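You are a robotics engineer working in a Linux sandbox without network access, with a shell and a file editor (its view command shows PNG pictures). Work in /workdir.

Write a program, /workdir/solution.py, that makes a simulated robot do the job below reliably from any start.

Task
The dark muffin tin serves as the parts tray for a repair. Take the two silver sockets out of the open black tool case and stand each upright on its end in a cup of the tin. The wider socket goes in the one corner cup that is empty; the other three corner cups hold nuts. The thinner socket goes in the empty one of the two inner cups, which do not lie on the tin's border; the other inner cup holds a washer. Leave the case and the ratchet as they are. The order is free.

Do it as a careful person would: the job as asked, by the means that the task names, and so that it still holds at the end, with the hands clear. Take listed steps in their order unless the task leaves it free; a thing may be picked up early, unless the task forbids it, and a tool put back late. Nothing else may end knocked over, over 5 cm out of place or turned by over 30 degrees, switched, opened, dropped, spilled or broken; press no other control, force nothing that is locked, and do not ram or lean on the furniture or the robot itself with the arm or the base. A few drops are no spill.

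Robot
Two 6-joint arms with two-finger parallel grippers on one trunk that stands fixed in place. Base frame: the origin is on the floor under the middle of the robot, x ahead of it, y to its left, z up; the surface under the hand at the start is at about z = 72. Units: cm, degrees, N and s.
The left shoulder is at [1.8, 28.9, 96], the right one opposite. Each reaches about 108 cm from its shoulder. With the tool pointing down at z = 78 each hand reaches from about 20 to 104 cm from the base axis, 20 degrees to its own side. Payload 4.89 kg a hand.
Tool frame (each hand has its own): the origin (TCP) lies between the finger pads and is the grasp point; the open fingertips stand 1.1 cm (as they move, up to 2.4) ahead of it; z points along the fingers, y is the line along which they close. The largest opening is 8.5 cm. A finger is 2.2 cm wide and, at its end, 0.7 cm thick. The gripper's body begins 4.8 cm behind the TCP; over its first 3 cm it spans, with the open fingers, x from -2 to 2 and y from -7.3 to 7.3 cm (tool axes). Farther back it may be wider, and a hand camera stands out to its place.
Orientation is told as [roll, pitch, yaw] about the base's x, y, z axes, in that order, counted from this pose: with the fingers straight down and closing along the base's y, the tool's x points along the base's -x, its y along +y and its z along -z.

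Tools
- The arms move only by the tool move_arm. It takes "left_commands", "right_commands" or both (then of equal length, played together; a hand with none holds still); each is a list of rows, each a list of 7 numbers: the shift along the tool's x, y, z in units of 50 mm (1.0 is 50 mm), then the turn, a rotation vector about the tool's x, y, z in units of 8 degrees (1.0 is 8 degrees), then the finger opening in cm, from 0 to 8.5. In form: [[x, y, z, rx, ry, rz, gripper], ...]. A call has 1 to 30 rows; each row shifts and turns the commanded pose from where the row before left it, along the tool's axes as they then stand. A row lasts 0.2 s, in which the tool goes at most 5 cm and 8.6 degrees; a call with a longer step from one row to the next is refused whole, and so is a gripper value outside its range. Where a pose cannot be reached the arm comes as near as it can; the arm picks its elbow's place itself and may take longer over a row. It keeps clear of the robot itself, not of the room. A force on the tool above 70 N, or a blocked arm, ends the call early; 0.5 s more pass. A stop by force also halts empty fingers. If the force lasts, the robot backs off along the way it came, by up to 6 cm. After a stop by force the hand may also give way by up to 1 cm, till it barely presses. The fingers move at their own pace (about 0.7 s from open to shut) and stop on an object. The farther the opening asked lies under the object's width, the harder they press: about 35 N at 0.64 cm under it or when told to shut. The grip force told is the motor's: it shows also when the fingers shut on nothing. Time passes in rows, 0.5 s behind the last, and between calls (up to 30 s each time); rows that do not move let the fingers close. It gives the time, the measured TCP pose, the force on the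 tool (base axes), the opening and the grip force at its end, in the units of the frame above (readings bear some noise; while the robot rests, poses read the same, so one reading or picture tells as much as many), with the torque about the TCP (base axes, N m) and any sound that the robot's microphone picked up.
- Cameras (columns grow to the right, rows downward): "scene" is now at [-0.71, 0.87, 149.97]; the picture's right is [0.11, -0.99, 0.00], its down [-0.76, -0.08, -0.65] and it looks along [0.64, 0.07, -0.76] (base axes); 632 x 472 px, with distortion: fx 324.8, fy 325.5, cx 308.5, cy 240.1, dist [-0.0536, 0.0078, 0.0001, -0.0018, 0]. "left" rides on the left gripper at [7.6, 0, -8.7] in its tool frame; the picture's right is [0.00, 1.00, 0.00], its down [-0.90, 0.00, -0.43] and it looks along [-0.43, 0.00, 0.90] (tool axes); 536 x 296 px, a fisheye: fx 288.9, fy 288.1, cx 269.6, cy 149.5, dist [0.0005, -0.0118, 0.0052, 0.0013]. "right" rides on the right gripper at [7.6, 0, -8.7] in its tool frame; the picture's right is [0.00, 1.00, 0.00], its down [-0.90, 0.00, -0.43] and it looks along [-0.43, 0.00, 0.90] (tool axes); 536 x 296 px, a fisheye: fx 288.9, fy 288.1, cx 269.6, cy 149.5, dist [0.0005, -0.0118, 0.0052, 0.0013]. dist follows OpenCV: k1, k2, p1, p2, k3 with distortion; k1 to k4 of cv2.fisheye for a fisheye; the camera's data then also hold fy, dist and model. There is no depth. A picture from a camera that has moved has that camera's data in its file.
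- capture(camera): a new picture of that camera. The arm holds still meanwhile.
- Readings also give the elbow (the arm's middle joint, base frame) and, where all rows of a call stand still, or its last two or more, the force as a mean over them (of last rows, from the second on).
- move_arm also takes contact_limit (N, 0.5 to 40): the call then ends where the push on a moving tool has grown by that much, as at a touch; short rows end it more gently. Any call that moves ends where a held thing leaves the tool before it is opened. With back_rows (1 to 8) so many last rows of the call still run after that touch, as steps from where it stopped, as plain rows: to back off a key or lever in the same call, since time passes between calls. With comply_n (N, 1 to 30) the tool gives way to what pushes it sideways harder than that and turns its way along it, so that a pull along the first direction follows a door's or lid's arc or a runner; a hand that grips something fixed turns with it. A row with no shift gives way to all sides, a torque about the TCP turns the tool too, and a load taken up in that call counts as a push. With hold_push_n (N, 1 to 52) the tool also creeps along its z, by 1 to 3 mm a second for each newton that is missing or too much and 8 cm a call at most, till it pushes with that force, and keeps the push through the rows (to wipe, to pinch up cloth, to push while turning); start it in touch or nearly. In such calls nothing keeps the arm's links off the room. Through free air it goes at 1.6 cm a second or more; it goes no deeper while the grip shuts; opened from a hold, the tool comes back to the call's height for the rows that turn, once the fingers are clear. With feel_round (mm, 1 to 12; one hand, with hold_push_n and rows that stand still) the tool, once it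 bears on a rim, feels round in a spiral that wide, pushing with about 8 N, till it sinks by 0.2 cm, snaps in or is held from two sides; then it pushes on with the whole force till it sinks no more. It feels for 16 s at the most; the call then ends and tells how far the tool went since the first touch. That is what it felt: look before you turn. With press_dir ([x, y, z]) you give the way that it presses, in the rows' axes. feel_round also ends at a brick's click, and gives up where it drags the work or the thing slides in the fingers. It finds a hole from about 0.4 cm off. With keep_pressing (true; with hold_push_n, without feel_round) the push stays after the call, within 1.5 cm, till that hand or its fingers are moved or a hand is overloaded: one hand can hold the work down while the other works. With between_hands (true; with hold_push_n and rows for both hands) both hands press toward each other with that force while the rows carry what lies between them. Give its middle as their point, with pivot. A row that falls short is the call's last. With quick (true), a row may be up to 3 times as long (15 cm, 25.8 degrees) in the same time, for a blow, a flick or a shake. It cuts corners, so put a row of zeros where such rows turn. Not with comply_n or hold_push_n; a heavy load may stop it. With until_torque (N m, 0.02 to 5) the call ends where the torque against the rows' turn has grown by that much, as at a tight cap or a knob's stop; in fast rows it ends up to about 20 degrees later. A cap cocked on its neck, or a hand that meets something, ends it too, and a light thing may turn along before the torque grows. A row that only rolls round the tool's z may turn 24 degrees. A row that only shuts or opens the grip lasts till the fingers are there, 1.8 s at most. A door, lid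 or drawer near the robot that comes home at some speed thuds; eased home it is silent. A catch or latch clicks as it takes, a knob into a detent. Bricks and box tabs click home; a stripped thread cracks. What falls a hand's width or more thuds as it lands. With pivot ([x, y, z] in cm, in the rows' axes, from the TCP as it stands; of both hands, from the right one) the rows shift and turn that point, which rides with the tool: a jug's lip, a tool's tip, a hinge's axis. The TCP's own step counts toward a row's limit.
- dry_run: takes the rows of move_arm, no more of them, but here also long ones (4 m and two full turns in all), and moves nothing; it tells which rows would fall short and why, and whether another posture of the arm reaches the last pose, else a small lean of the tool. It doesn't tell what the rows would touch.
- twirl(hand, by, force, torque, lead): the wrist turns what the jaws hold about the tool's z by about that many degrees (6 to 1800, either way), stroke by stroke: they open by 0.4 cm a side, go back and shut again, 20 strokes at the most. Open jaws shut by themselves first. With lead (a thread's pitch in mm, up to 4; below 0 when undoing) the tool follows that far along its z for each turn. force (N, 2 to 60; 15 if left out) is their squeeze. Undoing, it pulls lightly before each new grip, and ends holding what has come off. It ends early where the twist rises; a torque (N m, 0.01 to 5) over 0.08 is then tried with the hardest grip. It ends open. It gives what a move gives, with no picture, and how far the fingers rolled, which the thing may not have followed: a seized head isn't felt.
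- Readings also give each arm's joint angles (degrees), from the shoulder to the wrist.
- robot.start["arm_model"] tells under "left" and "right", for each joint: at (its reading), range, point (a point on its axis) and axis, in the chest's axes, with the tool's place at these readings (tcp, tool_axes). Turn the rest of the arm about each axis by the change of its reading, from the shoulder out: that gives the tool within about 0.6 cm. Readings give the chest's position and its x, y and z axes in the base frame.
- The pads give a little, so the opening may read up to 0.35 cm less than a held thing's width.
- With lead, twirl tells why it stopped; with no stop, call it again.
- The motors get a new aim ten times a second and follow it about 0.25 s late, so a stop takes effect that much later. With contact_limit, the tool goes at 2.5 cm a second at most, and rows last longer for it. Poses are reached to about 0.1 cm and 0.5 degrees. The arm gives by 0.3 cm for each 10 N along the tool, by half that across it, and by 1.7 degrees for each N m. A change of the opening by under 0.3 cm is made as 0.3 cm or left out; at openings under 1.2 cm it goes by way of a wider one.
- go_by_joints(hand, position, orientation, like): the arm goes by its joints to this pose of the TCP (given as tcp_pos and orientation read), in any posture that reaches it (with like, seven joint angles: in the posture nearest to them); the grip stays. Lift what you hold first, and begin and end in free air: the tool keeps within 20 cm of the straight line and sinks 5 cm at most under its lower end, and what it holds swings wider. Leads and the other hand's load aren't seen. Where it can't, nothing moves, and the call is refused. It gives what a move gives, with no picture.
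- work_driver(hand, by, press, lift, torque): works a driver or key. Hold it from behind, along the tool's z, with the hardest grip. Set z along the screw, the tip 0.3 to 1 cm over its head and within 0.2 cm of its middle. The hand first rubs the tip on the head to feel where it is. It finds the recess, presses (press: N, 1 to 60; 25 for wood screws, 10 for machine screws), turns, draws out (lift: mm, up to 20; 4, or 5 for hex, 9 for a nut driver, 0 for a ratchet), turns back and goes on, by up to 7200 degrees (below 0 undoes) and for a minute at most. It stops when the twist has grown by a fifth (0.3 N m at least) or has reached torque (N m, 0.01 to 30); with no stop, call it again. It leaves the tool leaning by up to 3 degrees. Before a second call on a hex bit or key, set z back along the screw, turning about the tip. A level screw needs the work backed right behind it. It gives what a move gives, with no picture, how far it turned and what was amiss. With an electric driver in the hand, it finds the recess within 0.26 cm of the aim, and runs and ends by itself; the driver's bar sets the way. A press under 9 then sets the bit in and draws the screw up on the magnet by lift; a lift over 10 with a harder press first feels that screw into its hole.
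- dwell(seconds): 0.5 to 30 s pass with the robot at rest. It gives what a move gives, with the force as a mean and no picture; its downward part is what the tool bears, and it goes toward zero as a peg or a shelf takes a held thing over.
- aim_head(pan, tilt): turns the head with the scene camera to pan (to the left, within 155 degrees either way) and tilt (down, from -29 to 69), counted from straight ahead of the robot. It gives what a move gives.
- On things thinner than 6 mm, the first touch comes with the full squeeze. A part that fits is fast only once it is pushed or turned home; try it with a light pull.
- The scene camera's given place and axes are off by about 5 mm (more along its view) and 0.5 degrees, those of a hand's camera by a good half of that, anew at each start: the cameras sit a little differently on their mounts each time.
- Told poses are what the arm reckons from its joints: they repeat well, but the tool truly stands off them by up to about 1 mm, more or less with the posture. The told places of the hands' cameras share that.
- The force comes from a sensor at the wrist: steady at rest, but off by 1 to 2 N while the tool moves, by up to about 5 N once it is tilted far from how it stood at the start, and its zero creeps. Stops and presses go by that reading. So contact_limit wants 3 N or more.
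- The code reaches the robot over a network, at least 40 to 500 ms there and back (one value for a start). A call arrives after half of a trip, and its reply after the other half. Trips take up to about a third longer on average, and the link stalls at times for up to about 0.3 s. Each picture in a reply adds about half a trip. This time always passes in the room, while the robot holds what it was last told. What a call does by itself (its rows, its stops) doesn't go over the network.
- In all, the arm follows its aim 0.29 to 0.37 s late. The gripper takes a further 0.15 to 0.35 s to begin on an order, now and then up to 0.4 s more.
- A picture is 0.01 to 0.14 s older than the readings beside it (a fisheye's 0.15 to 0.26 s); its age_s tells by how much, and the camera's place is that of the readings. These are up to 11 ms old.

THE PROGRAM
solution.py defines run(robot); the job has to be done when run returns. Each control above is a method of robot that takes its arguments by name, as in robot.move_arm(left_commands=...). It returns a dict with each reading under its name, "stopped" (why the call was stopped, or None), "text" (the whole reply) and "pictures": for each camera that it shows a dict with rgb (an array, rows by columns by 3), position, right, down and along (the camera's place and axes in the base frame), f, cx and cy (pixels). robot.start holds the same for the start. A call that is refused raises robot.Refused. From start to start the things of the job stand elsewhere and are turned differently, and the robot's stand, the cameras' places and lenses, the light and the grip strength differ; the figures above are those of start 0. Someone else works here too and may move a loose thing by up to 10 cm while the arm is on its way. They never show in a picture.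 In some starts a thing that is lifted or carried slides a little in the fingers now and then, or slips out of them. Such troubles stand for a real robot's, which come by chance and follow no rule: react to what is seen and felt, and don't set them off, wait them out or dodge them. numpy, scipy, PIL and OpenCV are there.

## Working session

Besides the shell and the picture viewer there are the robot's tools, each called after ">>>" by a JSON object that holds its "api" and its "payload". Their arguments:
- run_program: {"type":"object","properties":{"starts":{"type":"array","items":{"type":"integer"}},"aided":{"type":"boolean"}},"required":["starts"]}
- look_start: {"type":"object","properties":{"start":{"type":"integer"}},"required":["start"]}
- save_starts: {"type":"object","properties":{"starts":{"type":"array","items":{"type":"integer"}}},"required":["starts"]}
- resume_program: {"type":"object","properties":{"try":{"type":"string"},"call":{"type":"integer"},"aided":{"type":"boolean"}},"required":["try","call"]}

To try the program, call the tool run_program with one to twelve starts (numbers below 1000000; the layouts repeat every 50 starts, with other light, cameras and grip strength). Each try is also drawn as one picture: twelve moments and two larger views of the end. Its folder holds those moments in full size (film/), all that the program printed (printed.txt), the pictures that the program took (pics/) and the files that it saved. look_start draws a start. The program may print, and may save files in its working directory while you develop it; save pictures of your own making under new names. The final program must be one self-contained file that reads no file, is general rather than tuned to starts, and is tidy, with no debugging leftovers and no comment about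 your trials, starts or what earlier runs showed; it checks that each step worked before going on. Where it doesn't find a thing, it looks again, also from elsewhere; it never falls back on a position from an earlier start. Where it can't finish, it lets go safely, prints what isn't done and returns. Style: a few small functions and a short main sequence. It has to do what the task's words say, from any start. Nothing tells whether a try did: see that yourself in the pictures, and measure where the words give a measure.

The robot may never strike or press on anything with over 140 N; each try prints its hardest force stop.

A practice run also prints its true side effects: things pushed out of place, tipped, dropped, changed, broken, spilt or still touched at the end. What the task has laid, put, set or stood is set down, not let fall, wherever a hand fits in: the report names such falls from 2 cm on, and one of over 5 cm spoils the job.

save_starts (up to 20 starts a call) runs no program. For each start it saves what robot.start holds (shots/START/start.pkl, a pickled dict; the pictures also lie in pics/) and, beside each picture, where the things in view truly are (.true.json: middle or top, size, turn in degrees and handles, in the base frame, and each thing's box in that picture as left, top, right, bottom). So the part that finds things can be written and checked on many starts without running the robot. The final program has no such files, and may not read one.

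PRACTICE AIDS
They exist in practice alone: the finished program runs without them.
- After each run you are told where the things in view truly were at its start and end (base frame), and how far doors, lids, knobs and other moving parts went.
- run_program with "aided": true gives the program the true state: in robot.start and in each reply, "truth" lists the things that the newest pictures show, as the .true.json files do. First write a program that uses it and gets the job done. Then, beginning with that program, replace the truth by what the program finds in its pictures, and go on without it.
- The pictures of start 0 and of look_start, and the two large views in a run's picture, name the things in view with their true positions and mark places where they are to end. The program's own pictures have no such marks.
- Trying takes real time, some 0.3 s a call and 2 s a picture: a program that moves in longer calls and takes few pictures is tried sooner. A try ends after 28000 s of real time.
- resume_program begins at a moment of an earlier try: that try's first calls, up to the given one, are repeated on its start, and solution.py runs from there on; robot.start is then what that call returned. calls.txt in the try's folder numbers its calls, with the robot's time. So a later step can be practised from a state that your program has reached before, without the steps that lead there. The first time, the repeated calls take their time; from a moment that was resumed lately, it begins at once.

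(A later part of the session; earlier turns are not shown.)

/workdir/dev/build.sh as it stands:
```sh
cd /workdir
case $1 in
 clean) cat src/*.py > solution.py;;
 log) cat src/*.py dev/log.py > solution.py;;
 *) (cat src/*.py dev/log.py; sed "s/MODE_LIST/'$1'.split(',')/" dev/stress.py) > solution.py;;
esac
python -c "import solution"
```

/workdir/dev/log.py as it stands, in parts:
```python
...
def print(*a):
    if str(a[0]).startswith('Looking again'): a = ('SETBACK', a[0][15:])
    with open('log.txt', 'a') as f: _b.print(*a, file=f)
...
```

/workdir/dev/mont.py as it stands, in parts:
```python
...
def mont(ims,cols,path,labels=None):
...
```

>>> {"api": "run_program", "payload": {"starts": [162,163,164,165,166,167,168,169,170,171,172,173]}}

```text
start 162: the program ran to its end; ended at 351 s after 123 calls; force stops 0; side effects: none; picture: runs/023_start162/film.png
truly, at the start (base frame, cm): socket middle [64.3, 12.1, 74.1], turned 179.0 degrees; muffin tin top [61.7, -12.0, 72.4], turned -90.0 degrees; socket middle [83.3, 11.7, 74.1], turned 179.0 degrees; muffin tin top [70.0, -20.0, 72.4], turned -90.0 degrees; tool case middle [77.6, 19.9, 74.2], turned 179.0 degrees; ratchet middle [77.6, 21.8, 74.4], turned 179.0 degrees; muffin tin middle [70.0, -24.0, 73.6], turned -90.0 degrees; nut middle [61.7, -36.0, 72.8], turned -90.0 degrees; washer middle [70.0, -28.0, 72.5], turned -90.0 degrees; tool case lid middle [77.1, 2.5, 88.3], turned to 100.0 degrees (shut 0.0, open 100.0); nut middle [78.3, -36.0, 72.8], turned -90.0 degrees; nut middle [78.3, -12.0, 72.8], turned -90.0 degrees; poker set box middle [100.0, -25.5, 81.6], turned -88.0 degrees; photo frames box middle [100.0, -25.5, 77.1], turned -92.0 degrees
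truly, at the end (base frame, cm): socket middle [61.7, -11.9, 73.7], turned -76.0 degrees; muffin tin top [61.6, -11.9, 72.4], turned -90.0 degrees; socket middle [70.1, -19.8, 73.7], turned 37.0 degrees; muffin tin top [70.0, -19.9, 72.4], turned -90.0 degrees; tool case middle [77.6, 19.9, 74.2], turned 179.0 degrees; ratchet middle [77.6, 21.8, 74.4], turned 179.0 degrees
truly, parts that move: tool case lid turns from 0 (shut) to 100 (open) degrees: 100 at the start, 100 to 100 on the way, 100 at the end; test page button slides from 0 (shut) to 2 (open) mm: -0 at the start, -0 to -0 on the way, -0 at the end
Looking again: the thin socket has slipped.
The wide socket stands in its cup.
The thin socket stands in its cup.

start 163: the program ran to its end; ended at 711 s after 236 calls; force stops 0; side effects: none; picture: runs/023_start163/film.png
truly, at the start (base frame, cm): socket middle [84.7, 16.5, 74.1], turned -34.0 degrees; muffin tin top [61.7, -12.0, 72.4], turned -90.0 degrees; socket middle [68.9, 27.1, 74.1], turned -34.0 degrees; muffin tin top [70.0, -20.0, 72.4], turned -90.0 degrees; tool case middle [69.3, 17.0, 74.2], turned -34.0 degrees; ratchet middle [68.3, 15.5, 74.4], turned -34.0 degrees; muffin tin middle [70.0, -24.0, 73.6], turned -90.0 degrees; washer middle [70.0, -28.0, 72.5], turned -90.0 degrees; tool case lid middle [79.0, 31.5, 88.3], turned to 100.0 degrees (shut 0.0, open 100.0); nut middle [78.3, -12.0, 72.8], turned -90.0 degrees; nut middle [78.3, -36.0, 72.8], turned -90.0 degrees; nut middle [61.7, -36.0, 72.8], turned -90.0 degrees; poker set box middle [100.0, -25.5, 81.6], turned -88.0 degrees; photo frames box middle [100.0, -25.5, 77.1], turned -92.0 degrees; shelf kit box middle [100.0, -25.5,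 73.7], turned -89.0 degrees; charging cable middle [83.7, 48.7, 72.3]
truly, at the end (base frame, cm): socket middle [61.3, -12.2, 73.7], turned -68.0 degrees; muffin tin top [61.5, -12.1, 72.4], turned -90.0 degrees; socket middle [69.8, -20.0, 73.7], turned -34.0 degrees; muffin tin top [69.9, -20.1, 72.4], turned -90.0 degrees; tool case middle [69.3, 17.0, 74.2], turned -34.0 degrees; ratchet middle [68.3, 15.5, 74.4], turned -34.0 degrees
truly, parts that move: tool case lid turns from 0 (shut) to 100 (open) degrees: 100 at the start, 100 to 100 on the way, 100 at the end; test page button slides from 0 (shut) to 2 (open) mm: -0 at the start, -0 to -0 on the way, -0 at the end
Looking again: the tin, the case and the ratchet are not all to be made out.
Looking again: the tin, the case and the ratchet are not all to be made out.
Looking again: the tin, the case and the ratchet are not all to be made out.
Looking again: the tin, the case and the ratchet are not all to be made out.
Looking again: the tin, the case and the ratchet are not all to be made out.
Looking again: the tin, the case and the ratchet are not all to be made out.
Looking again: the tin, the case and the ratchet are not all to be made out.
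Looking again: the tin, the case and the ratchet are not all to be made out.
Looking again: the tin, the case and the ratchet are not all to be made out.
Looking again: the tin, the case and the ratchet are not all to be made out.
Looking again: the tin, the case and the ratchet are not all to be made out.
The wide socket stands in its cup.
The thin socket stands in its cup.

start 164: the program ran to its end; ended at 243 s after 91 calls; force stops 0; side effects: none; picture: runs/023_start164/film.png
truly, at the start (base frame, cm): socket middle [76.5, 4.9, 74.1], turned -171.0 degrees; muffin tin top [63.4, -2.6, 72.4], turned -135.0 degrees; socket middle [95.3, 8.0, 74.1], turned -171.0 degrees; muffin tin top [63.6, -14.1, 72.4], turned -135.0 degrees; tool case middle [88.1, 15.1, 74.2], turned -171.0 degrees; ratchet middle [87.8, 16.9, 74.4], turned -171.0 degrees; poker set box middle [81.0, -39.2, 81.6], turned -133.0 degrees; nut middle [58.2, -31.3, 72.8], turned -135.0 degrees; photo frames box middle [81.0, -39.2, 77.1], turned -137.0 degrees; muffin tin middle [60.8, -17.0, 73.6], turned -135.0 degrees; washer middle [58.0, -19.8, 72.5], turned -135.0 degrees; shelf kit box middle [81.0, -39.2, 73.7], turned -134.0 degrees; nut middle [46.4, -19.6, 72.8], turned -135.0 degrees; nut middle [75.2, -14.4, 72.8], turned -135.0 degrees; tool case lid middle [90.9, -2.2, 88.3], turned to 100.0 degrees (shut 0.0, open 100.0); lease page middle [55.5, -60.4, 72.0], its own corners [[52.1, -43.1, 72.0], [37.9, -59.4, 72.0], [59.0, -77.7, 72.1], [73.1, -61.4, 72.1]], 100% lying open
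truly, at the end (base frame, cm): socket middle [63.3, -2.7, 73.7], turned -172.0 degrees; muffin tin top [63.4, -2.6, 72.4], turned -135.0 degrees; socket middle [63.6, -14.3, 73.7], turned -170.0 degrees; muffin tin top [63.6, -14.1, 72.4], turned -135.0 degrees; tool case middle [88.1, 15.1, 74.2], turned -171.0 degrees; ratchet middle [87.8, 16.9, 74.4], turned -171.0 degrees; lease page middle [55.5, -60.4, 72.0], its own corners [[52.1, -43.1, 72.0], [37.9, -59.4, 72.0], [59.0, -77.7, 72.1], [73.1, -61.4, 72.1]], 100% lying open
truly, parts that move: tool case lid turns from 0 (shut) to 100 (open) degrees: 100 at the start, 100 to 100 on the way, 100 at the end; test page button slides from 0 (shut) to 2 (open) mm: -0 at the start, -0 to -0 on the way, -0 at the end
Looking again: the wide socket is not in the fingers.
The wide socket stands in its cup.
The thin socket stands in its cup.

start 165: the program ran to its end; ended at 5503 s after 1891 calls; force stops 0; side effects: socket on the floor; picture: runs/023_start165/film.png
truly, at the start (base frame, cm): muffin tin top [71.7, -17.0, 72.4], turned -90.0 degrees; muffin tin top [80.0, -25.0, 72.4], turned -90.0 degrees; tool case middle [88.7, 13.5, 74.2], turned 94.0 degrees; muffin tin middle [80.0, -29.0, 73.6], turned -90.0 degrees; nut middle [71.7, -41.0, 72.8], turned -90.0 degrees; washer middle [80.0, -33.0, 72.5], turned -90.0 degrees; tool case lid middle [71.3, 12.2, 88.3], turned to 100.0 degrees (shut 0.0, open 100.0); nut middle [88.3, -17.0, 72.8], turned -90.0 degrees; nut middle [88.3, -41.0, 72.8], turned -90.0 degrees
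truly, at the end (base frame, cm): socket middle [79.4, -14.9, 1.2], turned 105.0 degrees; muffin tin top [71.7, -17.0, 72.4], turned -90.0 degrees; socket middle [87.2, 14.8, 73.6], turned -155.0 degrees; muffin tin top [80.0, -25.0, 72.4], turned -90.0 degrees; tool case middle [88.7, 13.5, 74.2], turned 94.0 degrees; ratchet middle [90.5, 13.7, 74.4], turned 94.0 degrees
truly, parts that move: tool case lid turns from 0 (shut) to 100 (open) degrees: 100 at the start, 100 to 100 on the way, 100 at the end; test page button slides from 0 (shut) to 2 (open) mm: -0 at the start, -0 to -0 on the way, -0 at the end; scanner lid turns from 0 (shut) to 80 (open) degrees: -0 at the start, -0 to -0 on the way, -0 at the end; paper tray slides from 0 (shut) to 225 (open) mm: 0 at the start, 0 to 0 on the way, 0 at the end; copy button slides from 0 (shut) to 2 (open) mm: -0 at the start, -0 to -0 on the way, -0 at the end; printer power button slides from 0 (shut) to 2 (open) mm: -0 at the start, -0 to -0 on the way, -0 at the end
Looking again: the wide socket has slipped.
Looking again: the thin socket has slipped.
Looking again: the wide socket has slipped.
Looking again: the left hand did not arrive (stopped in row 7 (left hand): the held thing left the tool; the commanded pose is now the measured one).
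Looking again: the wide socket has slipped.
Looking again: the fingers do not get down around the socket.
Looking again: the wide socket is not seen to stand in its cup.
Looking again: the left hand did not arrive (stopped in row 14 (left hand): the held thing left the tool; the commanded pose is now the measured one).
Looking again: the wide socket is not seen to stand in its cup.
Looking again: the thin socket is not seen to stand in its cup.
Looking again: the wide socket is not seen to stand in its cup.
Looking again: the thin socket is not seen to stand in its cup.
Looking again: the wide socket is not seen to stand in its cup.
Looking again: the thin socket is not seen to stand in its cup.
Looking again: the wide socket is not seen to stand in its cup.
Looking again: the thin socket is not seen to stand in its cup.
Looking again: the wide socket is not seen to stand in its cup.
Looking again: the thin socket is not seen to stand in its cup.
Looking again: the wide socket is not seen to stand in its cup.
Looking again: the thin socket is not seen to stand in its cup.
Looking again: the wide socket is not seen to stand in its cup.
Looking again: the thin socket is not seen to stand in its cup.
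Looking again: the wide socket is not seen to stand in its cup.
Looking again: the thin socket is not seen to stand in its cup.
Looking again: the wide socket is not seen to stand in its cup.
Not done: the wide socket does not stand in its cup.
Not done: the thin socket does not stand in its cup.

start 166: the program ran to its end; ended at 292 s after 107 calls; force stops 0; side effects: none; picture: runs/023_start166/film.png
truly, at the start (base frame, cm): muffin tin top [66.7, -22.0, 72.4], turned -90.0 degrees; socket middle [76.6, 2.4, 74.1], turned 85.0 degrees; muffin tin top [75.0, -30.0, 72.4], turned -90.0 degrees; tool case middle [85.2, 7.5, 74.2], turned 85.0 degrees; ratchet middle [87.1, 7.3, 74.4], turned 85.0 degrees; muffin tin middle [75.0, -34.0, 73.6], turned -90.0 degrees; washer middle [75.0, -38.0, 72.5], turned -90.0 degrees; nut middle [66.7, -46.0, 72.8], turned -90.0 degrees; nut middle [83.3, -22.0, 72.8], turned -90.0 degrees; tool case lid middle [67.9, 9.2, 88.3], turned to 100.0 degrees (shut 0.0, open 100.0); printer cable middle [72.7, 49.3, 72.3]
truly, at the end (base frame, cm): socket middle [66.7, -21.9, 73.7], turned 32.0 degrees; muffin tin top [66.8, -21.9, 72.4], turned -90.0 degrees; socket middle [75.0, -29.8, 73.7], turned 84.0 degrees; muffin tin top [75.1, -30.0, 72.4], turned -90.0 degrees; tool case middle [85.2, 7.5, 74.2], turned 85.0 degrees; ratchet middle [87.1, 7.3, 74.4], turned 85.0 degrees
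truly, parts that move: tool case lid turns from 0 (shut) to 100 (open) degrees: 100 at the start, 100 to 100 on the way, 100 at the end; test page button slides from 0 (shut) to 2 (open) mm: -0 at the start, -0 to -0 on the way, -0 at the end; paper tray slides from 0 (shut) to 225 (open) mm: 0 at the start, 0 to 0 on the way, 0 at the end; copy button slides from 0 (shut) to 2 (open) mm: -0 at the start, -0 to -0 on the way, -0 at the end; scanner lid turns from 0 (shut) to 80 (open) degrees: -0 at the start, -0 to -0 on the way, -0 at the end
Looking again: the wide socket is not in the fingers.
The wide socket stands in its cup.
The thin socket stands in its cup.

start 167: the program ran to its end; ended at 4433 s after 1405 calls; force stops 0; side effects: socket case was pushed out of place; socket case was to be left alone; picture: runs/023_start167/film.png
truly, at the start (base frame, cm): socket middle [99.5, 6.5, 74.1], turned -51.0 degrees; muffin tin top [63.4, -2.6, 72.4], turned -135.0 degrees; socket middle [87.6, 21.3, 74.1], turned -51.0 degrees; muffin tin top [63.6, -14.1, 72.4], turned -135.0 degrees; tool case middle [85.0, 11.6, 74.2], turned -51.0 degrees; ratchet middle [83.5, 10.4, 74.4], turned -51.0 degrees; poker set box middle [81.0, -39.2, 81.6], turned -133.0 degrees; photo frames box middle [81.0, -39.2, 77.1], turned -137.0 degrees; shelf kit box middle [81.0, -39.2, 73.7], turned -134.0 degrees; nut middle [58.2, -31.3, 72.8], turned -135.0 degrees; nut middle [75.2, -14.4, 72.8], turned -135.0 degrees; muffin tin middle [60.8, -17.0, 73.6], turned -135.0 degrees; washer middle [58.0, -19.8, 72.5], turned -135.0 degrees; nut middle [46.4, -19.6, 72.8], turned -135.0 degrees; lease page middle [55.5, -60.5, 72.0], its own corners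 [[52.1, -43.2, 72.0], [37.9, -59.5, 72.0], [59.0, -77.8, 72.1], [73.1, -61.5, 72.1]], 100% lying open; tool case lid middle [98.6, 22.5, 88.3], turned to 100.0 degrees (shut 0.0, open 100.0)
truly, at the end (base frame, cm): socket middle [74.5, -7.4, 80.0], turned -37.0 degrees; muffin tin top [63.4, -2.6, 72.4], turned -135.0 degrees; socket middle [63.7, -14.0, 73.7], turned -112.0 degrees; muffin tin top [63.6, -14.1, 72.4], turned -135.0 degrees; tool case middle [78.4, 3.4, 76.3], turned -40.0 degrees; ratchet middle [77.3, 2.1, 76.7], turned -39.0 degrees; lease page middle [55.5, -60.5, 72.0], its own corners [[52.1, -43.2, 72.0], [37.9, -59.5, 72.0], [59.0, -77.8, 72.1], [73.1, -61.5, 72.1]], 100% lying open
truly, parts that move: tool case lid turns from 0 (shut) to 100 (open) degrees: 100 at the start, 97.4 to 100 on the way, 97.5 at the end; test page button slides from 0 (shut) to 2 (open) mm: -0 at the start, -0 to -0 on the way, -0 at the end
t as it was seen before.
Looking again: the fingers do not get down around the socket.
Looking again: the fingers do not get down around the socket.
Looking again: the wide socket is not as it was seen before.
Looking again: the wide socket is not as it was seen before.
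Looking again: the wide socket is not as it was seen before.
Looking again: the fingers do not get down around the socket.
Looking again: the wide socket is not as it was seen before.
Looking again: the wide socket is not as it was seen before.
Looking again: the wide socket is not as it was seen before.
Looking again: the wide socket is not as it was seen before.
Looking again: the wide socket is not as it was seen before.
Looking again: the fingers do not get down around the socket.
Looking again: the wide socket is not as it was seen before.
Looking again: the wide socket is not as it was seen before.
Looking again: the fingers do not get down around the socket.
Looking again: the wide socket is not as it was seen before.
Looking again: the fingers do not get down around the socket.
Looking again: the right hand did not arrive (stopped in row 5 (right hand): the held thing left the tool; the commanded pose is now the measured one).
Looking again: the wide socket is not as it was seen before.
Looking again: the wide socket is not as it was seen before.
Looking again: the wide socket is not as it was seen before.
Looking again: the wide socket is not as it was seen before.
Looking again: the fingers do not get down around the socket.
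Looking again: the wide socket is not as it was seen before.
Looking again: the wide socket is not as it was seen before.
Looking again: the wide socket is not as it was seen before.
Looking again: the tin, the case and the ratchet are not all to be made out.
Looking again: the wide socket is not as it was seen before.
Looking again: the wide socket is not as it was seen before.
Looking again: the wide socket is not as it was seen before.
Looking again: the wide socket is not as it was seen before.
Looking again: the tin, the case and the ratchet are not all to be made out.
Looking again: the wide socket is not as it was seen before.
Looking again: the wide socket is not as it was seen before.
Looking again: the wide socket is not as it was seen before.
Looking again: the wide socket is not as it was seen before.
Looking again: the wide socket is not as it was seen before.
Not done: the wide socket does not stand in its cup.
The thin socket stands in its cup.

start 168: the program ran to its end; ended at 210 s after 73 calls; force stops 0; side effects: none; picture: runs/023_start168/film.png
truly, at the start (base frame, cm): socket middle [66.0, 11.9, 74.1], turned 178.0 degrees; muffin tin top [66.7, -12.0, 72.4], turned -90.0 degrees; socket middle [84.9, 11.4, 74.1], turned 178.0 degrees; muffin tin top [75.0, -20.0, 72.4], turned -90.0 degrees; tool case middle [79.3, 19.7, 74.2], turned 178.0 degrees; ratchet middle [79.3, 21.6, 74.4], turned 178.0 degrees; nut middle [66.7, -36.0, 72.8], turned -90.0 degrees; muffin tin middle [75.0, -24.0, 73.6], turned -90.0 degrees; washer middle [75.0, -28.0, 72.5], turned -90.0 degrees; nut middle [83.3, -36.0, 72.8], turned -90.0 degrees; nut middle [83.3, -12.0, 72.8], turned -90.0 degrees; tool case lid middle [78.8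, 2.3, 88.3], turned to 100.0 degrees (shut 0.0, open 100.0); poker set box middle [105.0, -25.5, 81.6], turned -88.0 degrees; photo frames box middle [105.0, -25.5, 77.1], turned -92.0 degrees; printer cable middle [72.7, 59.3, 72.3]; shelf kit box middle [105.0, -25.5, 73.7], turned -89.0 degrees
truly, at the end (base frame, cm): socket middle [66.4, -12.1, 73.7], turned -76.0 degrees; muffin tin top [66.6, -12.0, 72.4], turned -90.0 degrees; socket middle [74.9, -20.1, 73.7], turned -32.0 degrees; muffin tin top [74.9, -20.0, 72.4], turned -90.0 degrees; tool case middle [79.3, 19.7, 74.2], turned 179.0 degrees; ratchet middle [79.3, 21.5, 74.4], turned 179.0 degrees
truly, parts that move: tool case lid turns from 0 (shut) to 100 (open) degrees: 100 at the start, 100 to 100 on the way, 100 at the end; test page button slides from 0 (shut) to 2 (open) mm: -0 at the start, -0 to -0 on the way, -0 at the end
The wide socket stands in its cup.
The thin socket stands in its cup.

start 169: the program ran to its end; ended at 298 s after 99 calls; force stops 0; side effects: none; picture: runs/023_start169/film.png
truly, at the start (base frame, cm): socket middle [86.2, 28.1, 74.1], turned 24.0 degrees; muffin tin top [71.7, -12.0, 72.4], turned -90.0 degrees; socket middle [68.9, 20.2, 74.1], turned 24.0 degrees; muffin tin top [80.0, -20.0, 72.4], turned -90.0 degrees; tool case middle [77.7, 15.2, 74.2], turned 24.0 degrees; ratchet middle [78.5, 13.5, 74.4], turned 24.0 degrees; tool case lid middle [70.5, 31.1, 88.3], turned to 100.0 degrees (shut 0.0, open 100.0); muffin tin middle [80.0, -24.0, 73.6], turned -90.0 degrees; washer middle [80.0, -28.0, 72.5], turned -90.0 degrees; nut middle [71.7, -36.0, 72.8], turned -90.0 degrees; nut middle [88.3, -12.0,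 72.8], turned -90.0 degrees; printer cable middle [77.7, 59.3, 72.3]; charging cable middle [93.7, 48.7, 72.3]
truly, at the end (base frame, cm): socket middle [71.5, -11.9, 73.7], turned 20.0 degrees; muffin tin top [71.6, -12.0, 72.4], turned -90.0 degrees; socket middle [80.1, -20.0, 73.7], turned 26.0 degrees; muffin tin top [79.9, -20.0, 72.4], turned -90.0 degrees; tool case middle [77.7, 15.2, 74.2], turned 24.0 degrees; ratchet middle [78.5, 13.5, 74.4], turned 24.0 degrees; tool case lid middle [70.5, 31.1, 88.3], turned to 100.0 degrees (shut 0.0, open 100.0)
truly, parts that move: tool case lid turns from 0 (shut) to 100 (open) degrees: 100 at the start, 100 to 100 on the way, 100 at the end; test page button slides from 0 (shut) to 2 (open) mm: -0 at the start, -0 to -0 on the way, -0 at the end; paper tray slides from 0 (shut) to 225 (open) mm: 0 at the start, 0 to 0 on the way, 0 at the end
Looking again: the wide socket is not in the fingers.
The wide socket stands in its cup.
The thin socket stands in its cup.

start 170: the program ran to its end; ended at 313 s after 109 calls; force stops 0; side effects: none; picture: runs/023_start170/film.png
truly, at the start (base frame, cm): socket middle [82.5, 4.3, 74.1], turned -102.0 degrees; muffin tin top [61.7, -12.0, 72.4], turned -90.0 degrees; socket middle [86.5, 22.9, 74.1], turned -102.0 degrees; muffin tin top [70.0, -20.0, 72.4], turned -90.0 degrees; tool case middle [77.3, 18.8, 74.2], turned -102.0 degrees; ratchet middle [75.5, 19.2, 74.4], turned -102.0 degrees; nut middle [61.7, -36.0, 72.8], turned -90.0 degrees; washer middle [70.0, -28.0, 72.5], turned -90.0 degrees; muffin tin middle [70.0, -24.0, 73.6], turned -90.0 degrees; nut middle [78.3, -36.0, 72.8], turned -90.0 degrees; tool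 case lid middle [94.4, 15.1, 88.3], turned to 100.0 degrees (shut 0.0, open 100.0); nut middle [78.3, -12.0, 72.8], turned -90.0 degrees; poker set box middle [100.0, -25.5, 81.6], turned -88.0 degrees; charging cable middle [83.7, 48.7, 72.3]; photo frames box middle [100.0, -25.5, 77.1], turned -92.0 degrees; shelf kit box middle [100.0, -25.5, 73.7], turned -89.0 degrees
truly, at the end (base frame, cm): socket middle [61.6, -12.1, 73.7], turned -117.0 degrees; muffin tin top [61.7, -12.0, 72.4], turned -90.0 degrees; socket middle [70.0, -20.0, 73.7], turned -144.0 degrees; muffin tin top [70.0, -20.0, 72.4], turned -90.0 degrees; tool case middle [77.3, 18.8, 74.2], turned -102.0 degrees; ratchet middle [75.5, 19.2, 74.4], turned -102.0 degrees
truly, parts that move: tool case lid turns from 0 (shut) to 100 (open) degrees: 100 at the start, 100 to 100 on the way, 100 at the end; test page button slides from 0 (shut) to 2 (open) mm: -0 at the start, -0 to -0 on the way, -0 at the end; paper tray slides from 0 (shut) to 225 (open) mm: 0 at the start, 0 to 0 on the way, 0 at the end; scanner lid turns from 0 (shut) to 80 (open) degrees: -0 at the start, -0 to -0 on the way, -0 at the end
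Looking again: the left hand did not arrive (stopped in row 4 (left hand): the held thing left the tool; the commanded pose is now the measured one).
The wide socket stands in its cup.
The thin socket stands in its cup.

start 171: the program ran to its end; ended at 631 s after 209 calls; force stops 0; side effects: none; picture: runs/023_start171/film.png
truly, at the start (base frame, cm): socket middle [70.3, 1.0, 74.1], turned -163.0 degrees; muffin tin top [66.7, -17.0, 72.4], turned -90.0 degrees; socket middle [88.5, 6.5, 74.1], turned -163.0 degrees; muffin tin top [75.0, -25.0, 72.4], turned -90.0 degrees; tool case middle [80.5, 12.5, 74.2], turned -163.0 degrees; ratchet middle [79.9, 14.3, 74.4], turned -163.0 degrees; nut middle [66.7, -41.0, 72.8], turned -90.0 degrees; washer middle [75.0, -33.0, 72.5], turned -90.0 degrees; muffin tin middle [75.0, -29.0, 73.6], turned -90.0 degrees; nut middle [83.3, -41.0, 72.8], turned -90.0 degrees; tool case lid middle [85.5, -4.2, 88.3], turned to 100.0 degrees (shut 0.0, open 100.0); nut middle [83.3, -17.0, 72.8], turned -90.0 degrees; poker set box middle [105.0, -30.5, 81.6], turned -88.0 degrees; printer cable middle [72.7, 54.3, 72.3]; charging cable middle [88.7, 43.7, 72.3]; photo frames box middle [105.0, -30.5, 77.1], turned -92.0 degrees
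truly, at the end (base frame, cm): socket middle [66.6, -17.2, 73.7], turned -85.0 degrees; muffin tin top [66.6, -17.1, 72.4], turned -90.0 degrees; socket middle [74.9, -24.8, 73.7], turned -62.0 degrees; muffin tin top [75.0, -25.1, 72.4], turned -90.0 degrees; tool case middle [80.5, 12.5, 74.2], turned -163.0 degrees; ratchet middle [79.9, 14.3, 74.4], turned -163.0 degrees
truly, parts that move: tool case lid turns from 0 (shut) to 100 (open) degrees: 100 at the start, 100 to 100 on the way, 100 at the end; test page button slides from 0 (shut) to 2 (open) mm: -0 at the start, -0 to -0 on the way, -0 at the end
Looking again: the wide socket is not in the fingers.
Looking again: the left hand did not arrive (stopped in row 4 (left hand): the held thing left the tool; the commanded pose is now the measured one).
Looking again: the left hand did not arrive (stopped in row 6 (left hand): the held thing left the tool; the commanded pose is now the measured one).
Looking again: the thin socket has slipped.
Looking again: the left hand did not arrive (stopped in row 9 (left hand): the held thing left the tool; the commanded pose is now the measured one).
The wide socket stands in its cup.
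The thin socket stands in its cup.

start 172: the program ran to its end; ended at 211 s after 78 calls; force stops 0; side effects: none; picture: runs/023_start172/film.png
truly, at the start (base frame, cm): socket middle [76.2, -0.1, 74.1], turned -105.0 degrees; muffin tin top [61.7, -17.0, 72.4], turned -90.0 degrees; socket middle [81.0, 18.3, 74.1], turned -105.0 degrees; muffin tin top [70.0, -25.0, 72.4], turned -90.0 degrees; tool case middle [71.6, 14.6, 74.2], turned -105.0 degrees; ratchet middle [69.8, 15.1, 74.4], turned -105.0 degrees; muffin tin middle [70.0, -29.0, 73.6], turned -90.0 degrees; washer middle [70.0, -33.0, 72.5], turned -90.0 degrees; nut middle [61.7, -41.0, 72.8], turned -90.0 degrees; nut middle [78.3, -41.0, 72.8], turned -90.0 degrees; nut middle [78.3, -17.0, 72.8], turned -90.0 degrees; tool case lid middle [88.5, 10.2, 88.3], turned to 100.0 degrees (shut 0.0, open 100.0); poker set box middle [100.0, -30.5, 81.6], turned -88.0 degrees; photo frames box middle [100.0, -30.5, 77.1], turned -92.0 degrees; shelf kit box middle [100.0, -30.5, 73.7], turned -89.0 degrees
truly, at the end (base frame, cm): socket middle [62.0, -16.7, 73.7], turned -104.0 degrees; muffin tin top [61.9, -16.9, 72.4], turned -91.0 degrees; socket middle [70.3, -24.9, 73.7], turned -125.0 degrees; muffin tin top [70.2, -25.0, 72.4], turned -91.0 degrees; tool case middle [71.6, 14.6, 74.2], turned -105.0 degrees; ratchet middle [69.8, 15.1, 74.4], turned -105.0 degrees
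truly, parts that move: tool case lid turns from 0 (shut) to 100 (open) degrees: 100 at the start, 100 to 100 on the way, 100 at the end; test page button slides from 0 (shut) to 2 (open) mm: -0 at the start, -0 to -0 on the way, -0 at the end; paper tray slides from 0 (shut) to 225 (open) mm: 0 at the start, 0 to 0 on the way, 0 at the end
The wide socket stands in its cup.
The thin socket stands in its cup.

start 173: the program ran to its end; ended at 354 s after 129 calls; force stops 0; side effects: none; picture: runs/023_start173/film.png
truly, at the start (base frame, cm): socket middle [83.2, 27.8, 74.1], turned 53.0 degrees; muffin tin top [71.7, -17.0, 72.4], turned -90.0 degrees; socket middle [71.7, 12.7, 74.1], turned 53.0 degrees; muffin tin top [80.0, -25.0, 72.4], turned -90.0 degrees; tool case middle [81.7, 12.5, 74.2], turned 53.0 degrees; ratchet middle [83.2, 11.4, 74.4], turned 53.0 degrees; tool case lid middle [67.9, 23.1, 88.3], turned to 100.0 degrees (shut 0.0, open 100.0); muffin tin middle [80.0, -29.0, 73.6], turned -90.0 degrees; nut middle [71.7, -41.0, 72.8], turned -90.0 degrees; washer middle [80.0, -33.0, 72.5], turned -90.0 degrees; nut middle [88.3, -17.0, 72.8], turned -90.0 degrees
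truly, at the end (base frame, cm): socket middle [71.5, -17.0, 73.7], turned -169.0 degrees; muffin tin top [71.6, -17.0, 72.4], turned -90.0 degrees; socket middle [79.8, -25.1, 73.7], turned 57.0 degrees; muffin tin top [79.9, -25.0, 72.4], turned -90.0 degrees; tool case middle [81.7, 12.5, 74.2], turned 53.0 degrees; ratchet middle [83.2, 11.4, 74.4], turned 53.0 degrees
truly, parts that move: tool case lid turns from 0 (shut) to 100 (open) degrees: 100 at the start, 100 to 100 on the way, 100 at the end; test page button slides from 0 (shut) to 2 (open) mm: -0 at the start, -0 to -0 on the way, -0 at the end; paper tray slides from 0 (shut) to 225 (open) mm: 0 at the start, 0 to 0 on the way, 0 at the end; scanner lid turns from 0 (shut) to 80 (open) degrees: -0 at the start, -0 to -0 on the way, -0 at the end; copy button slides from 0 (shut) to 2 (open) mm: -0 at the start, -0 to -0 on the way, -0 at the end
Looking again: the wide socket has slipped.
The wide socket stands in its cup.
The thin socket stands in its cup.
```

View /workdir/runs/023_start167/film.png

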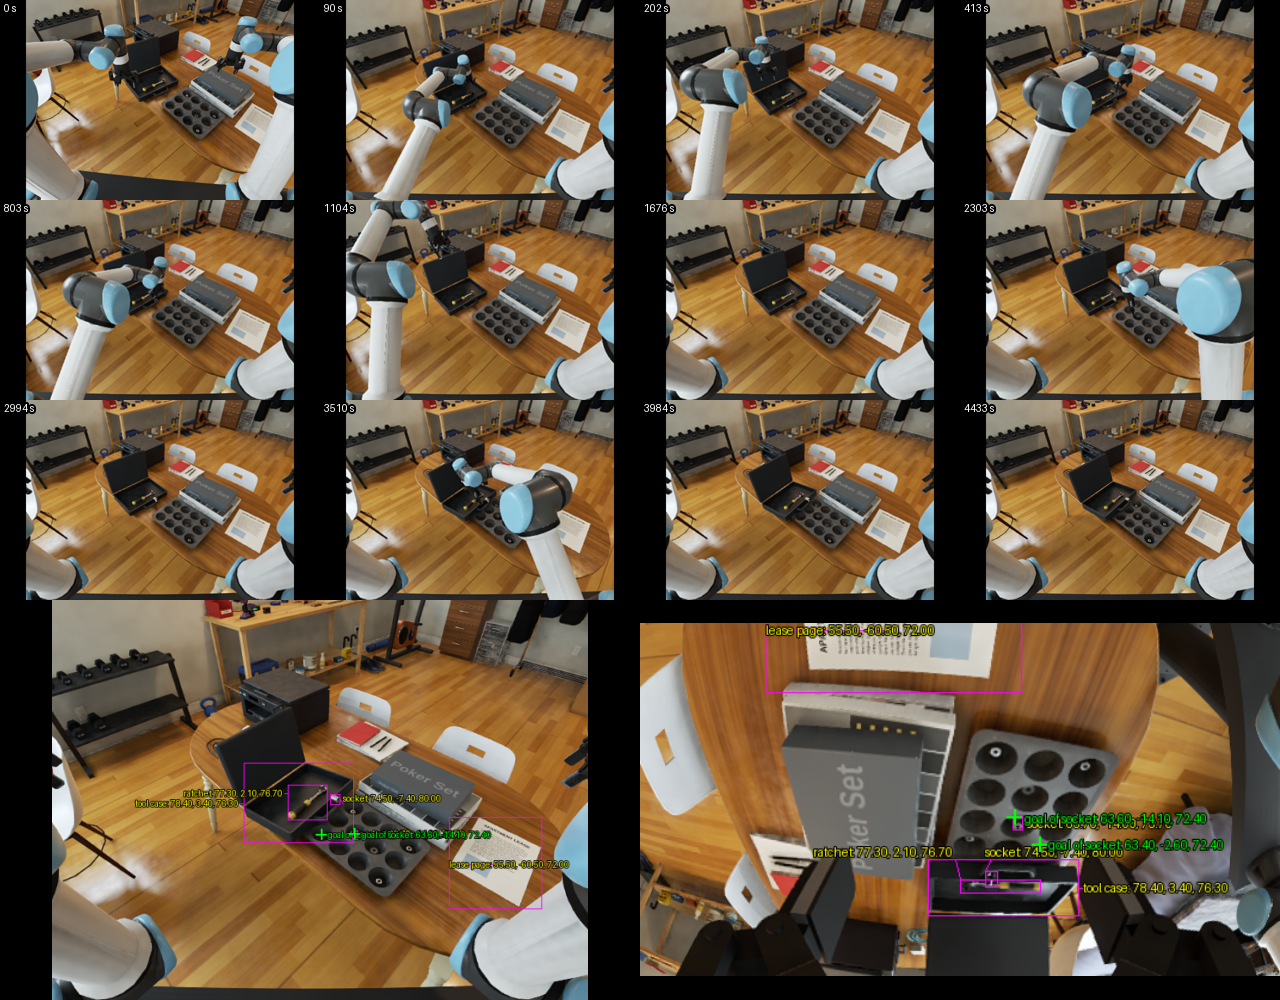

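```bash
cd /workdir; head -12 runs/023_start167/printed.txt | cut -c1-140; ls runs/023_start167/pics | wc -l; ls runs/023_start167/pics | head -4; sed -n 30,34p runs/023_start167/calls.txt | cut -c1-250; cat runs/023_start167/pics/$(ls runs/023_start167/pics | grep json | sed -n 9p) | tr -d ' \n' | cut -c1-500
```

```text
Looking again: the wide socket is not in the fingers.
Looking again: the thin socket has slipped.
Looking again: the left hand did not arrive (stopped in row 10 (left hand): the held thing left the tool; the commanded pose is now the meas
Looking again: the fingers do not get down around the socket.
Looking again: the wide socket is not as it was seen before.
Looking again: the fingers do not get down around the socket.
Looking again: the fingers do not get down around the socket.
Looking again: the wide socket is not as it was seen before.
Looking again: the fingers do not get down around the socket.
Looking again: the fingers do not get down around the socket.
Looking again: the fingers do not get down around the socket.
Looking again: the wide socket is not as it was seen before.
900
000_left.json
000_left.png
000_right.json
000_right.png
30 84.1 s capture
31 86.3 s move_arm
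32 90.3 s move_arm
33 91.7 s move_arm
34 93.2 s move_arm
{"position":[69.04,-21.06,117.83],"right":[-0.9999,0.0142,0.0025],"down":[0.0143,0.9987,0.0481],"along":[-0.0017,0.0482,-0.9988],"f":288.9,"cx":269.6,"cy":149.5,"fy":288.1,"dist":[0.0005,-0.0118,0.0052,0.0013],"model":"fisheye","age_s":0.221}
```

```bash
cd /workdir && cat > dev/pics.py <<'E'
import sys,glob,cv2,numpy as np
sys.path.insert(0,'dev');from mont import mont
r=sys.argv[1];t0,t1=map(float,sys.argv[2:4]);zmax=float(sys.argv[4]) if len(sys.argv)>4 else 100
import json
T=[float(l.split()[1]) for l in open(r+'/calls.txt') if 'capture' in l]
F=[f for f in sorted(glob.glob(r+'/pics/*.png')) if '/000_' not in f];ims=[];lab=[]
for t,f in zip(T,F):
    if t0<=t<=t1 and json.load(open(f[:-3]+'json'))['position'][2]<zmax:
        im=cv2.imread(f)[:,:,::-1];ims.append(cv2.resize((255*(im/255)**.7).astype(np.uint8),(402,222)));lab.append('%s %.0f'%(f.split('/')[-1][:5],t))
print(len(T),len(F),len(ims));mont(ims[:16],4,'dev/v.png',lab[:16])
E
python dev/pics.py runs/023_start167 330 800
```

```text
447 447 21
```

View /workdir/dev/v.png

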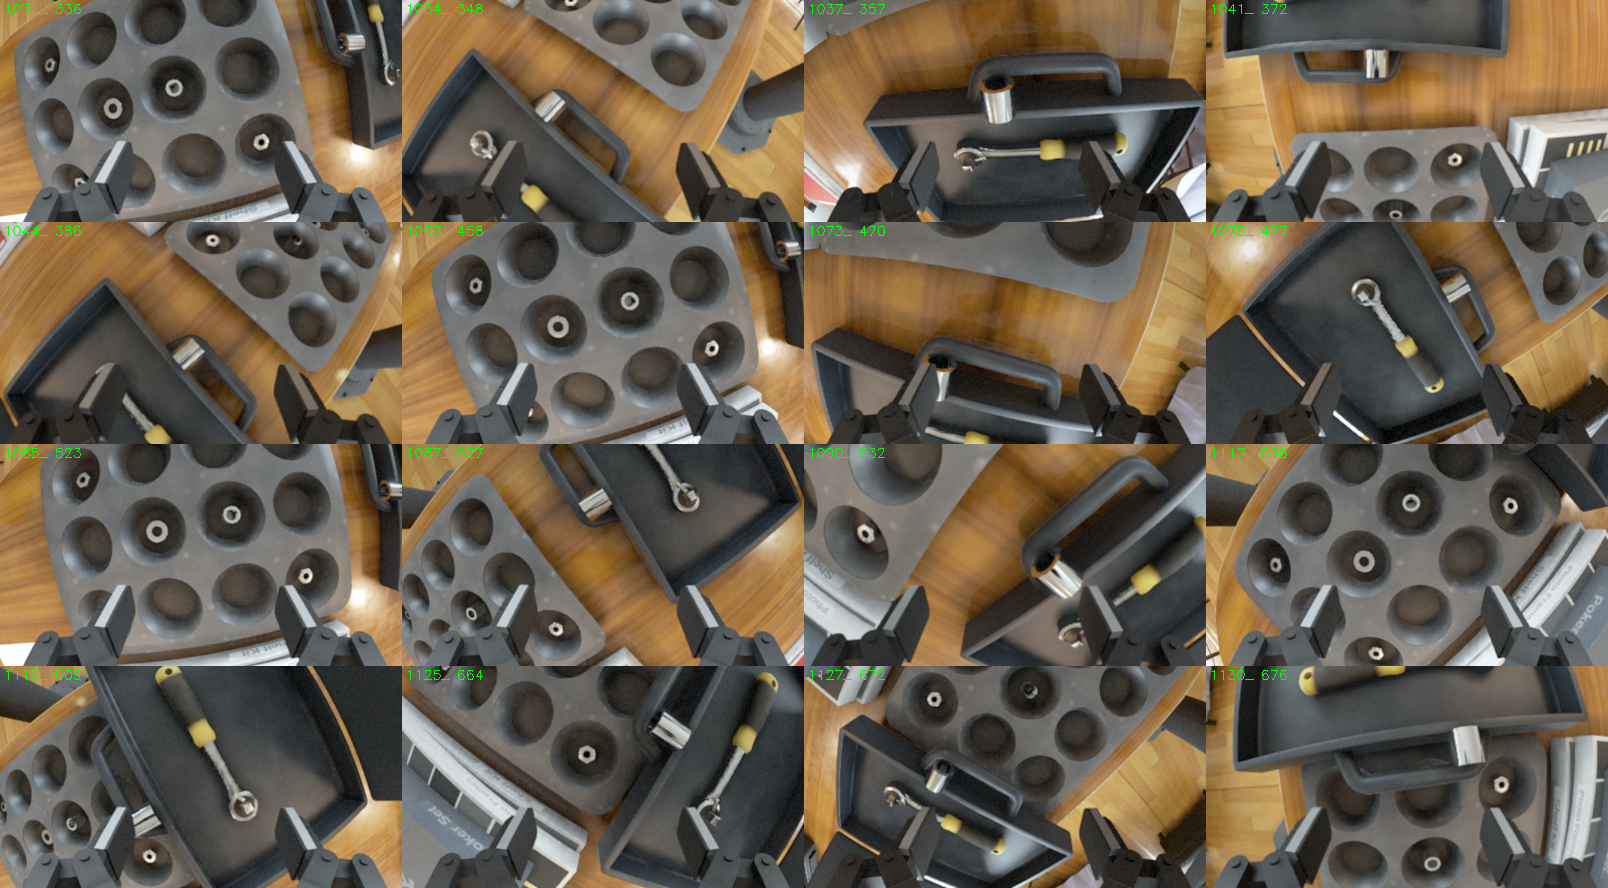

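```bash
cd /workdir && mkdir -p keep && for s in 163 165 167; do mkdir -p keep/$s/pics; cp runs/023_start$s/calls.txt keep/$s/; done; cp runs/023_start163/pics/* keep/163/pics/; ls runs/023_start165/pics/* | head -440 | xargs -I{} cp {} keep/165/pics/; ls runs/023_start167/pics/* | head -130 | xargs -I{} cp {} keep/167/pics/; python dev/pics.py keep/165 560 1100
```

```text
724 217 46
```

View /workdir/dev/v.png

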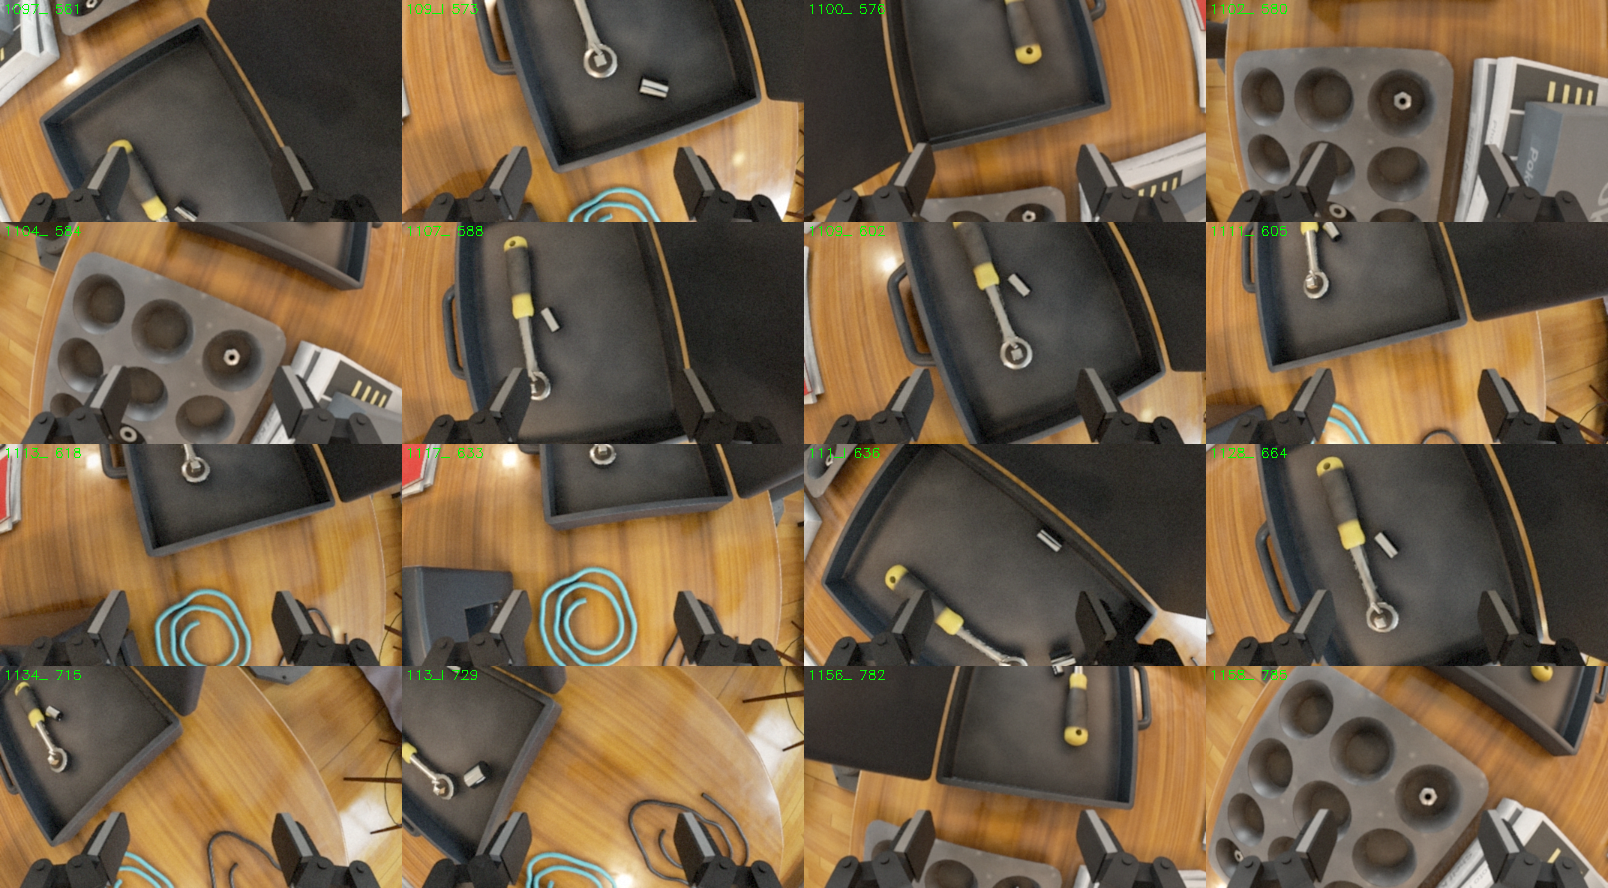

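```bash
cd /workdir && rm -rf keep && mkdir keep && for s in 163 165 167; do mkdir -p keep/$s/p; cp runs/023_start$s/calls.txt keep/$s/; cp runs/023_start$s/pics/[0-4][0-9][0-9]_* keep/$s/p/; done; sed -i "s#/pics/\*.png#/p/*.png#" dev/pics.py; sh dev/build.sh log; echo "TIME_ALLOWED = 1000" >> solution.py; python dev/pics.py keep/167 330 1300 98
```

```text
447 131 38
```

>>> {"api": "run_program", "payload": {"starts": [163,165,167], "aided": true}}

```text
start 163: the program ran to its end; ended at 736 s after 240 calls; force stops 0; side effects: none; picture: runs/024_start163/film.png
truly, at the start (base frame, cm): socket middle [84.7, 16.5, 74.1], turned -34.0 degrees; muffin tin top [61.7, -12.0, 72.4], turned -90.0 degrees; socket middle [68.9, 27.1, 74.1], turned -34.0 degrees; muffin tin top [70.0, -20.0, 72.4], turned -90.0 degrees; tool case middle [69.3, 17.0, 74.2], turned -34.0 degrees; ratchet middle [68.3, 15.5, 74.4], turned -34.0 degrees; muffin tin middle [70.0, -24.0, 73.6], turned -90.0 degrees; washer middle [70.0, -28.0, 72.5], turned -90.0 degrees; tool case lid middle [79.0, 31.5, 88.3], turned to 100.0 degrees (shut 0.0, open 100.0); nut middle [78.3, -12.0, 72.8], turned -90.0 degrees; nut middle [78.3, -36.0, 72.8], turned -90.0 degrees; nut middle [61.7, -36.0, 72.8], turned -90.0 degrees; poker set box middle [100.0, -25.5, 81.6], turned -88.0 degrees; photo frames box middle [100.0, -25.5, 77.1], turned -92.0 degrees; shelf kit box middle [100.0, -25.5, 73.7], turned -89.0 degrees; charging cable middle [83.7, 48.7, 72.3]
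truly, at the end (base frame, cm): socket middle [61.6, -12.0, 73.7], turned -67.0 degrees; muffin tin top [61.7, -12.0, 72.4], turned -90.0 degrees; socket middle [69.8, -19.9, 73.7], turned -35.0 degrees; muffin tin top [70.0, -20.0, 72.4], turned -90.0 degrees; tool case middle [69.3, 17.0, 74.2], turned -34.0 degrees; ratchet middle [68.3, 15.5, 74.4], turned -34.0 degrees
truly, parts that move: tool case lid turns from 0 (shut) to 100 (open) degrees: 100 at the start, 100 to 100 on the way, 100 at the end; test page button slides from 0 (shut) to 2 (open) mm: -0 at the start, -0 to -0 on the way, -0 at the end

start 165: the program ran to its end; ended at 251 s after 89 calls; force stops 0; side effects: none; picture: runs/024_start165/film.png
truly, at the start (base frame, cm): muffin tin top [71.7, -17.0, 72.4], turned -90.0 degrees; muffin tin top [80.0, -25.0, 72.4], turned -90.0 degrees; tool case middle [88.7, 13.5, 74.2], turned 94.0 degrees; muffin tin middle [80.0, -29.0, 73.6], turned -90.0 degrees; nut middle [71.7, -41.0, 72.8], turned -90.0 degrees; washer middle [80.0, -33.0, 72.5], turned -90.0 degrees; tool case lid middle [71.3, 12.2, 88.3], turned to 100.0 degrees (shut 0.0, open 100.0); nut middle [88.3, -17.0, 72.8], turned -90.0 degrees; nut middle [88.3, -41.0, 72.8], turned -90.0 degrees
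truly, at the end (base frame, cm): socket middle [71.4, -17.1, 73.7], turned -67.0 degrees; muffin tin top [71.6, -17.1, 72.4], turned -90.0 degrees; socket middle [79.9, -24.8, 73.7], turned 102.0 degrees; muffin tin top [80.0, -25.0, 72.4], turned -90.0 degrees; tool case middle [88.7, 13.5, 74.2], turned 94.0 degrees; ratchet middle [90.6, 13.7, 74.4], turned 94.0 degrees
truly, parts that move: tool case lid turns from 0 (shut) to 100 (open) degrees: 100 at the start, 100 to 100 on the way, 100 at the end; test page button slides from 0 (shut) to 2 (open) mm: -0 at the start, -0 to -0 on the way, -0 at the end; scanner lid turns from 0 (shut) to 80 (open) degrees: -0 at the start, -0 to -0 on the way, -0 at the end; paper tray slides from 0 (shut) to 225 (open) mm: 0 at the start, 0 to 0 on the way, 0 at the end; copy button slides from 0 (shut) to 2 (open) mm: -0 at the start, -0 to -0 on the way, -0 at the end

start 167: the program ran to its end; ended at 466 s after 158 calls; force stops 0; side effects: none; picture: runs/024_start167/film.png
truly, at the start (base frame, cm): socket middle [99.5, 6.5, 74.1], turned -51.0 degrees; muffin tin top [63.4, -2.6, 72.4], turned -135.0 degrees; socket middle [87.6, 21.3, 74.1], turned -51.0 degrees; muffin tin top [63.6, -14.1, 72.4], turned -135.0 degrees; tool case middle [85.0, 11.6, 74.2], turned -51.0 degrees; ratchet middle [83.5, 10.4, 74.4], turned -51.0 degrees; poker set box middle [81.0, -39.2, 81.6], turned -133.0 degrees; photo frames box middle [81.0, -39.2, 77.1], turned -137.0 degrees; shelf kit box middle [81.0, -39.2, 73.7], turned -134.0 degrees; nut middle [58.2, -31.3, 72.8], turned -135.0 degrees; nut middle [75.2, -14.4, 72.8], turned -135.0 degrees; muffin tin middle [60.8, -17.0, 73.6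], turned -135.0 degrees; washer middle [58.0, -19.8, 72.5], turned -135.0 degrees; nut middle [46.4, -19.6, 72.8], turned -135.0 degrees; lease page middle [55.5, -60.5, 72.0], its own corners [[52.1, -43.2, 72.0], [37.9, -59.5, 72.0], [59.0, -77.8, 72.1], [73.1, -61.5, 72.1]], 100% lying open; tool case lid middle [98.6, 22.5, 88.3], turned to 100.0 degrees (shut 0.0, open 100.0)
truly, at the end (base frame, cm): socket middle [63.2, -3.4, 73.7], turned -55.0 degrees; muffin tin top [63.1, -2.6, 72.4], turned -134.0 degrees; socket middle [63.4, -14.0, 73.7], turned -51.0 degrees; muffin tin top [63.5, -14.1, 72.4], turned -134.0 degrees; tool case middle [85.0, 11.6, 74.2], turned -51.0 degrees; ratchet middle [83.5, 10.4, 74.4], turned -51.0 degrees; lease page middle [55.5, -60.5, 72.0], its own corners [[52.1, -43.2, 72.0], [37.9, -59.5, 72.0], [59.0, -77.8, 72.1], [73.1, -61.5, 72.1]], 100% lying open
truly, parts that move: tool case lid turns from 0 (shut) to 100 (open) degrees: 100 at the start, 100 to 100 on the way, 100 at the end; test page button slides from 0 (shut) to 2 (open) mm: -0 at the start, -0 to -0 on the way, -0 at the end
```

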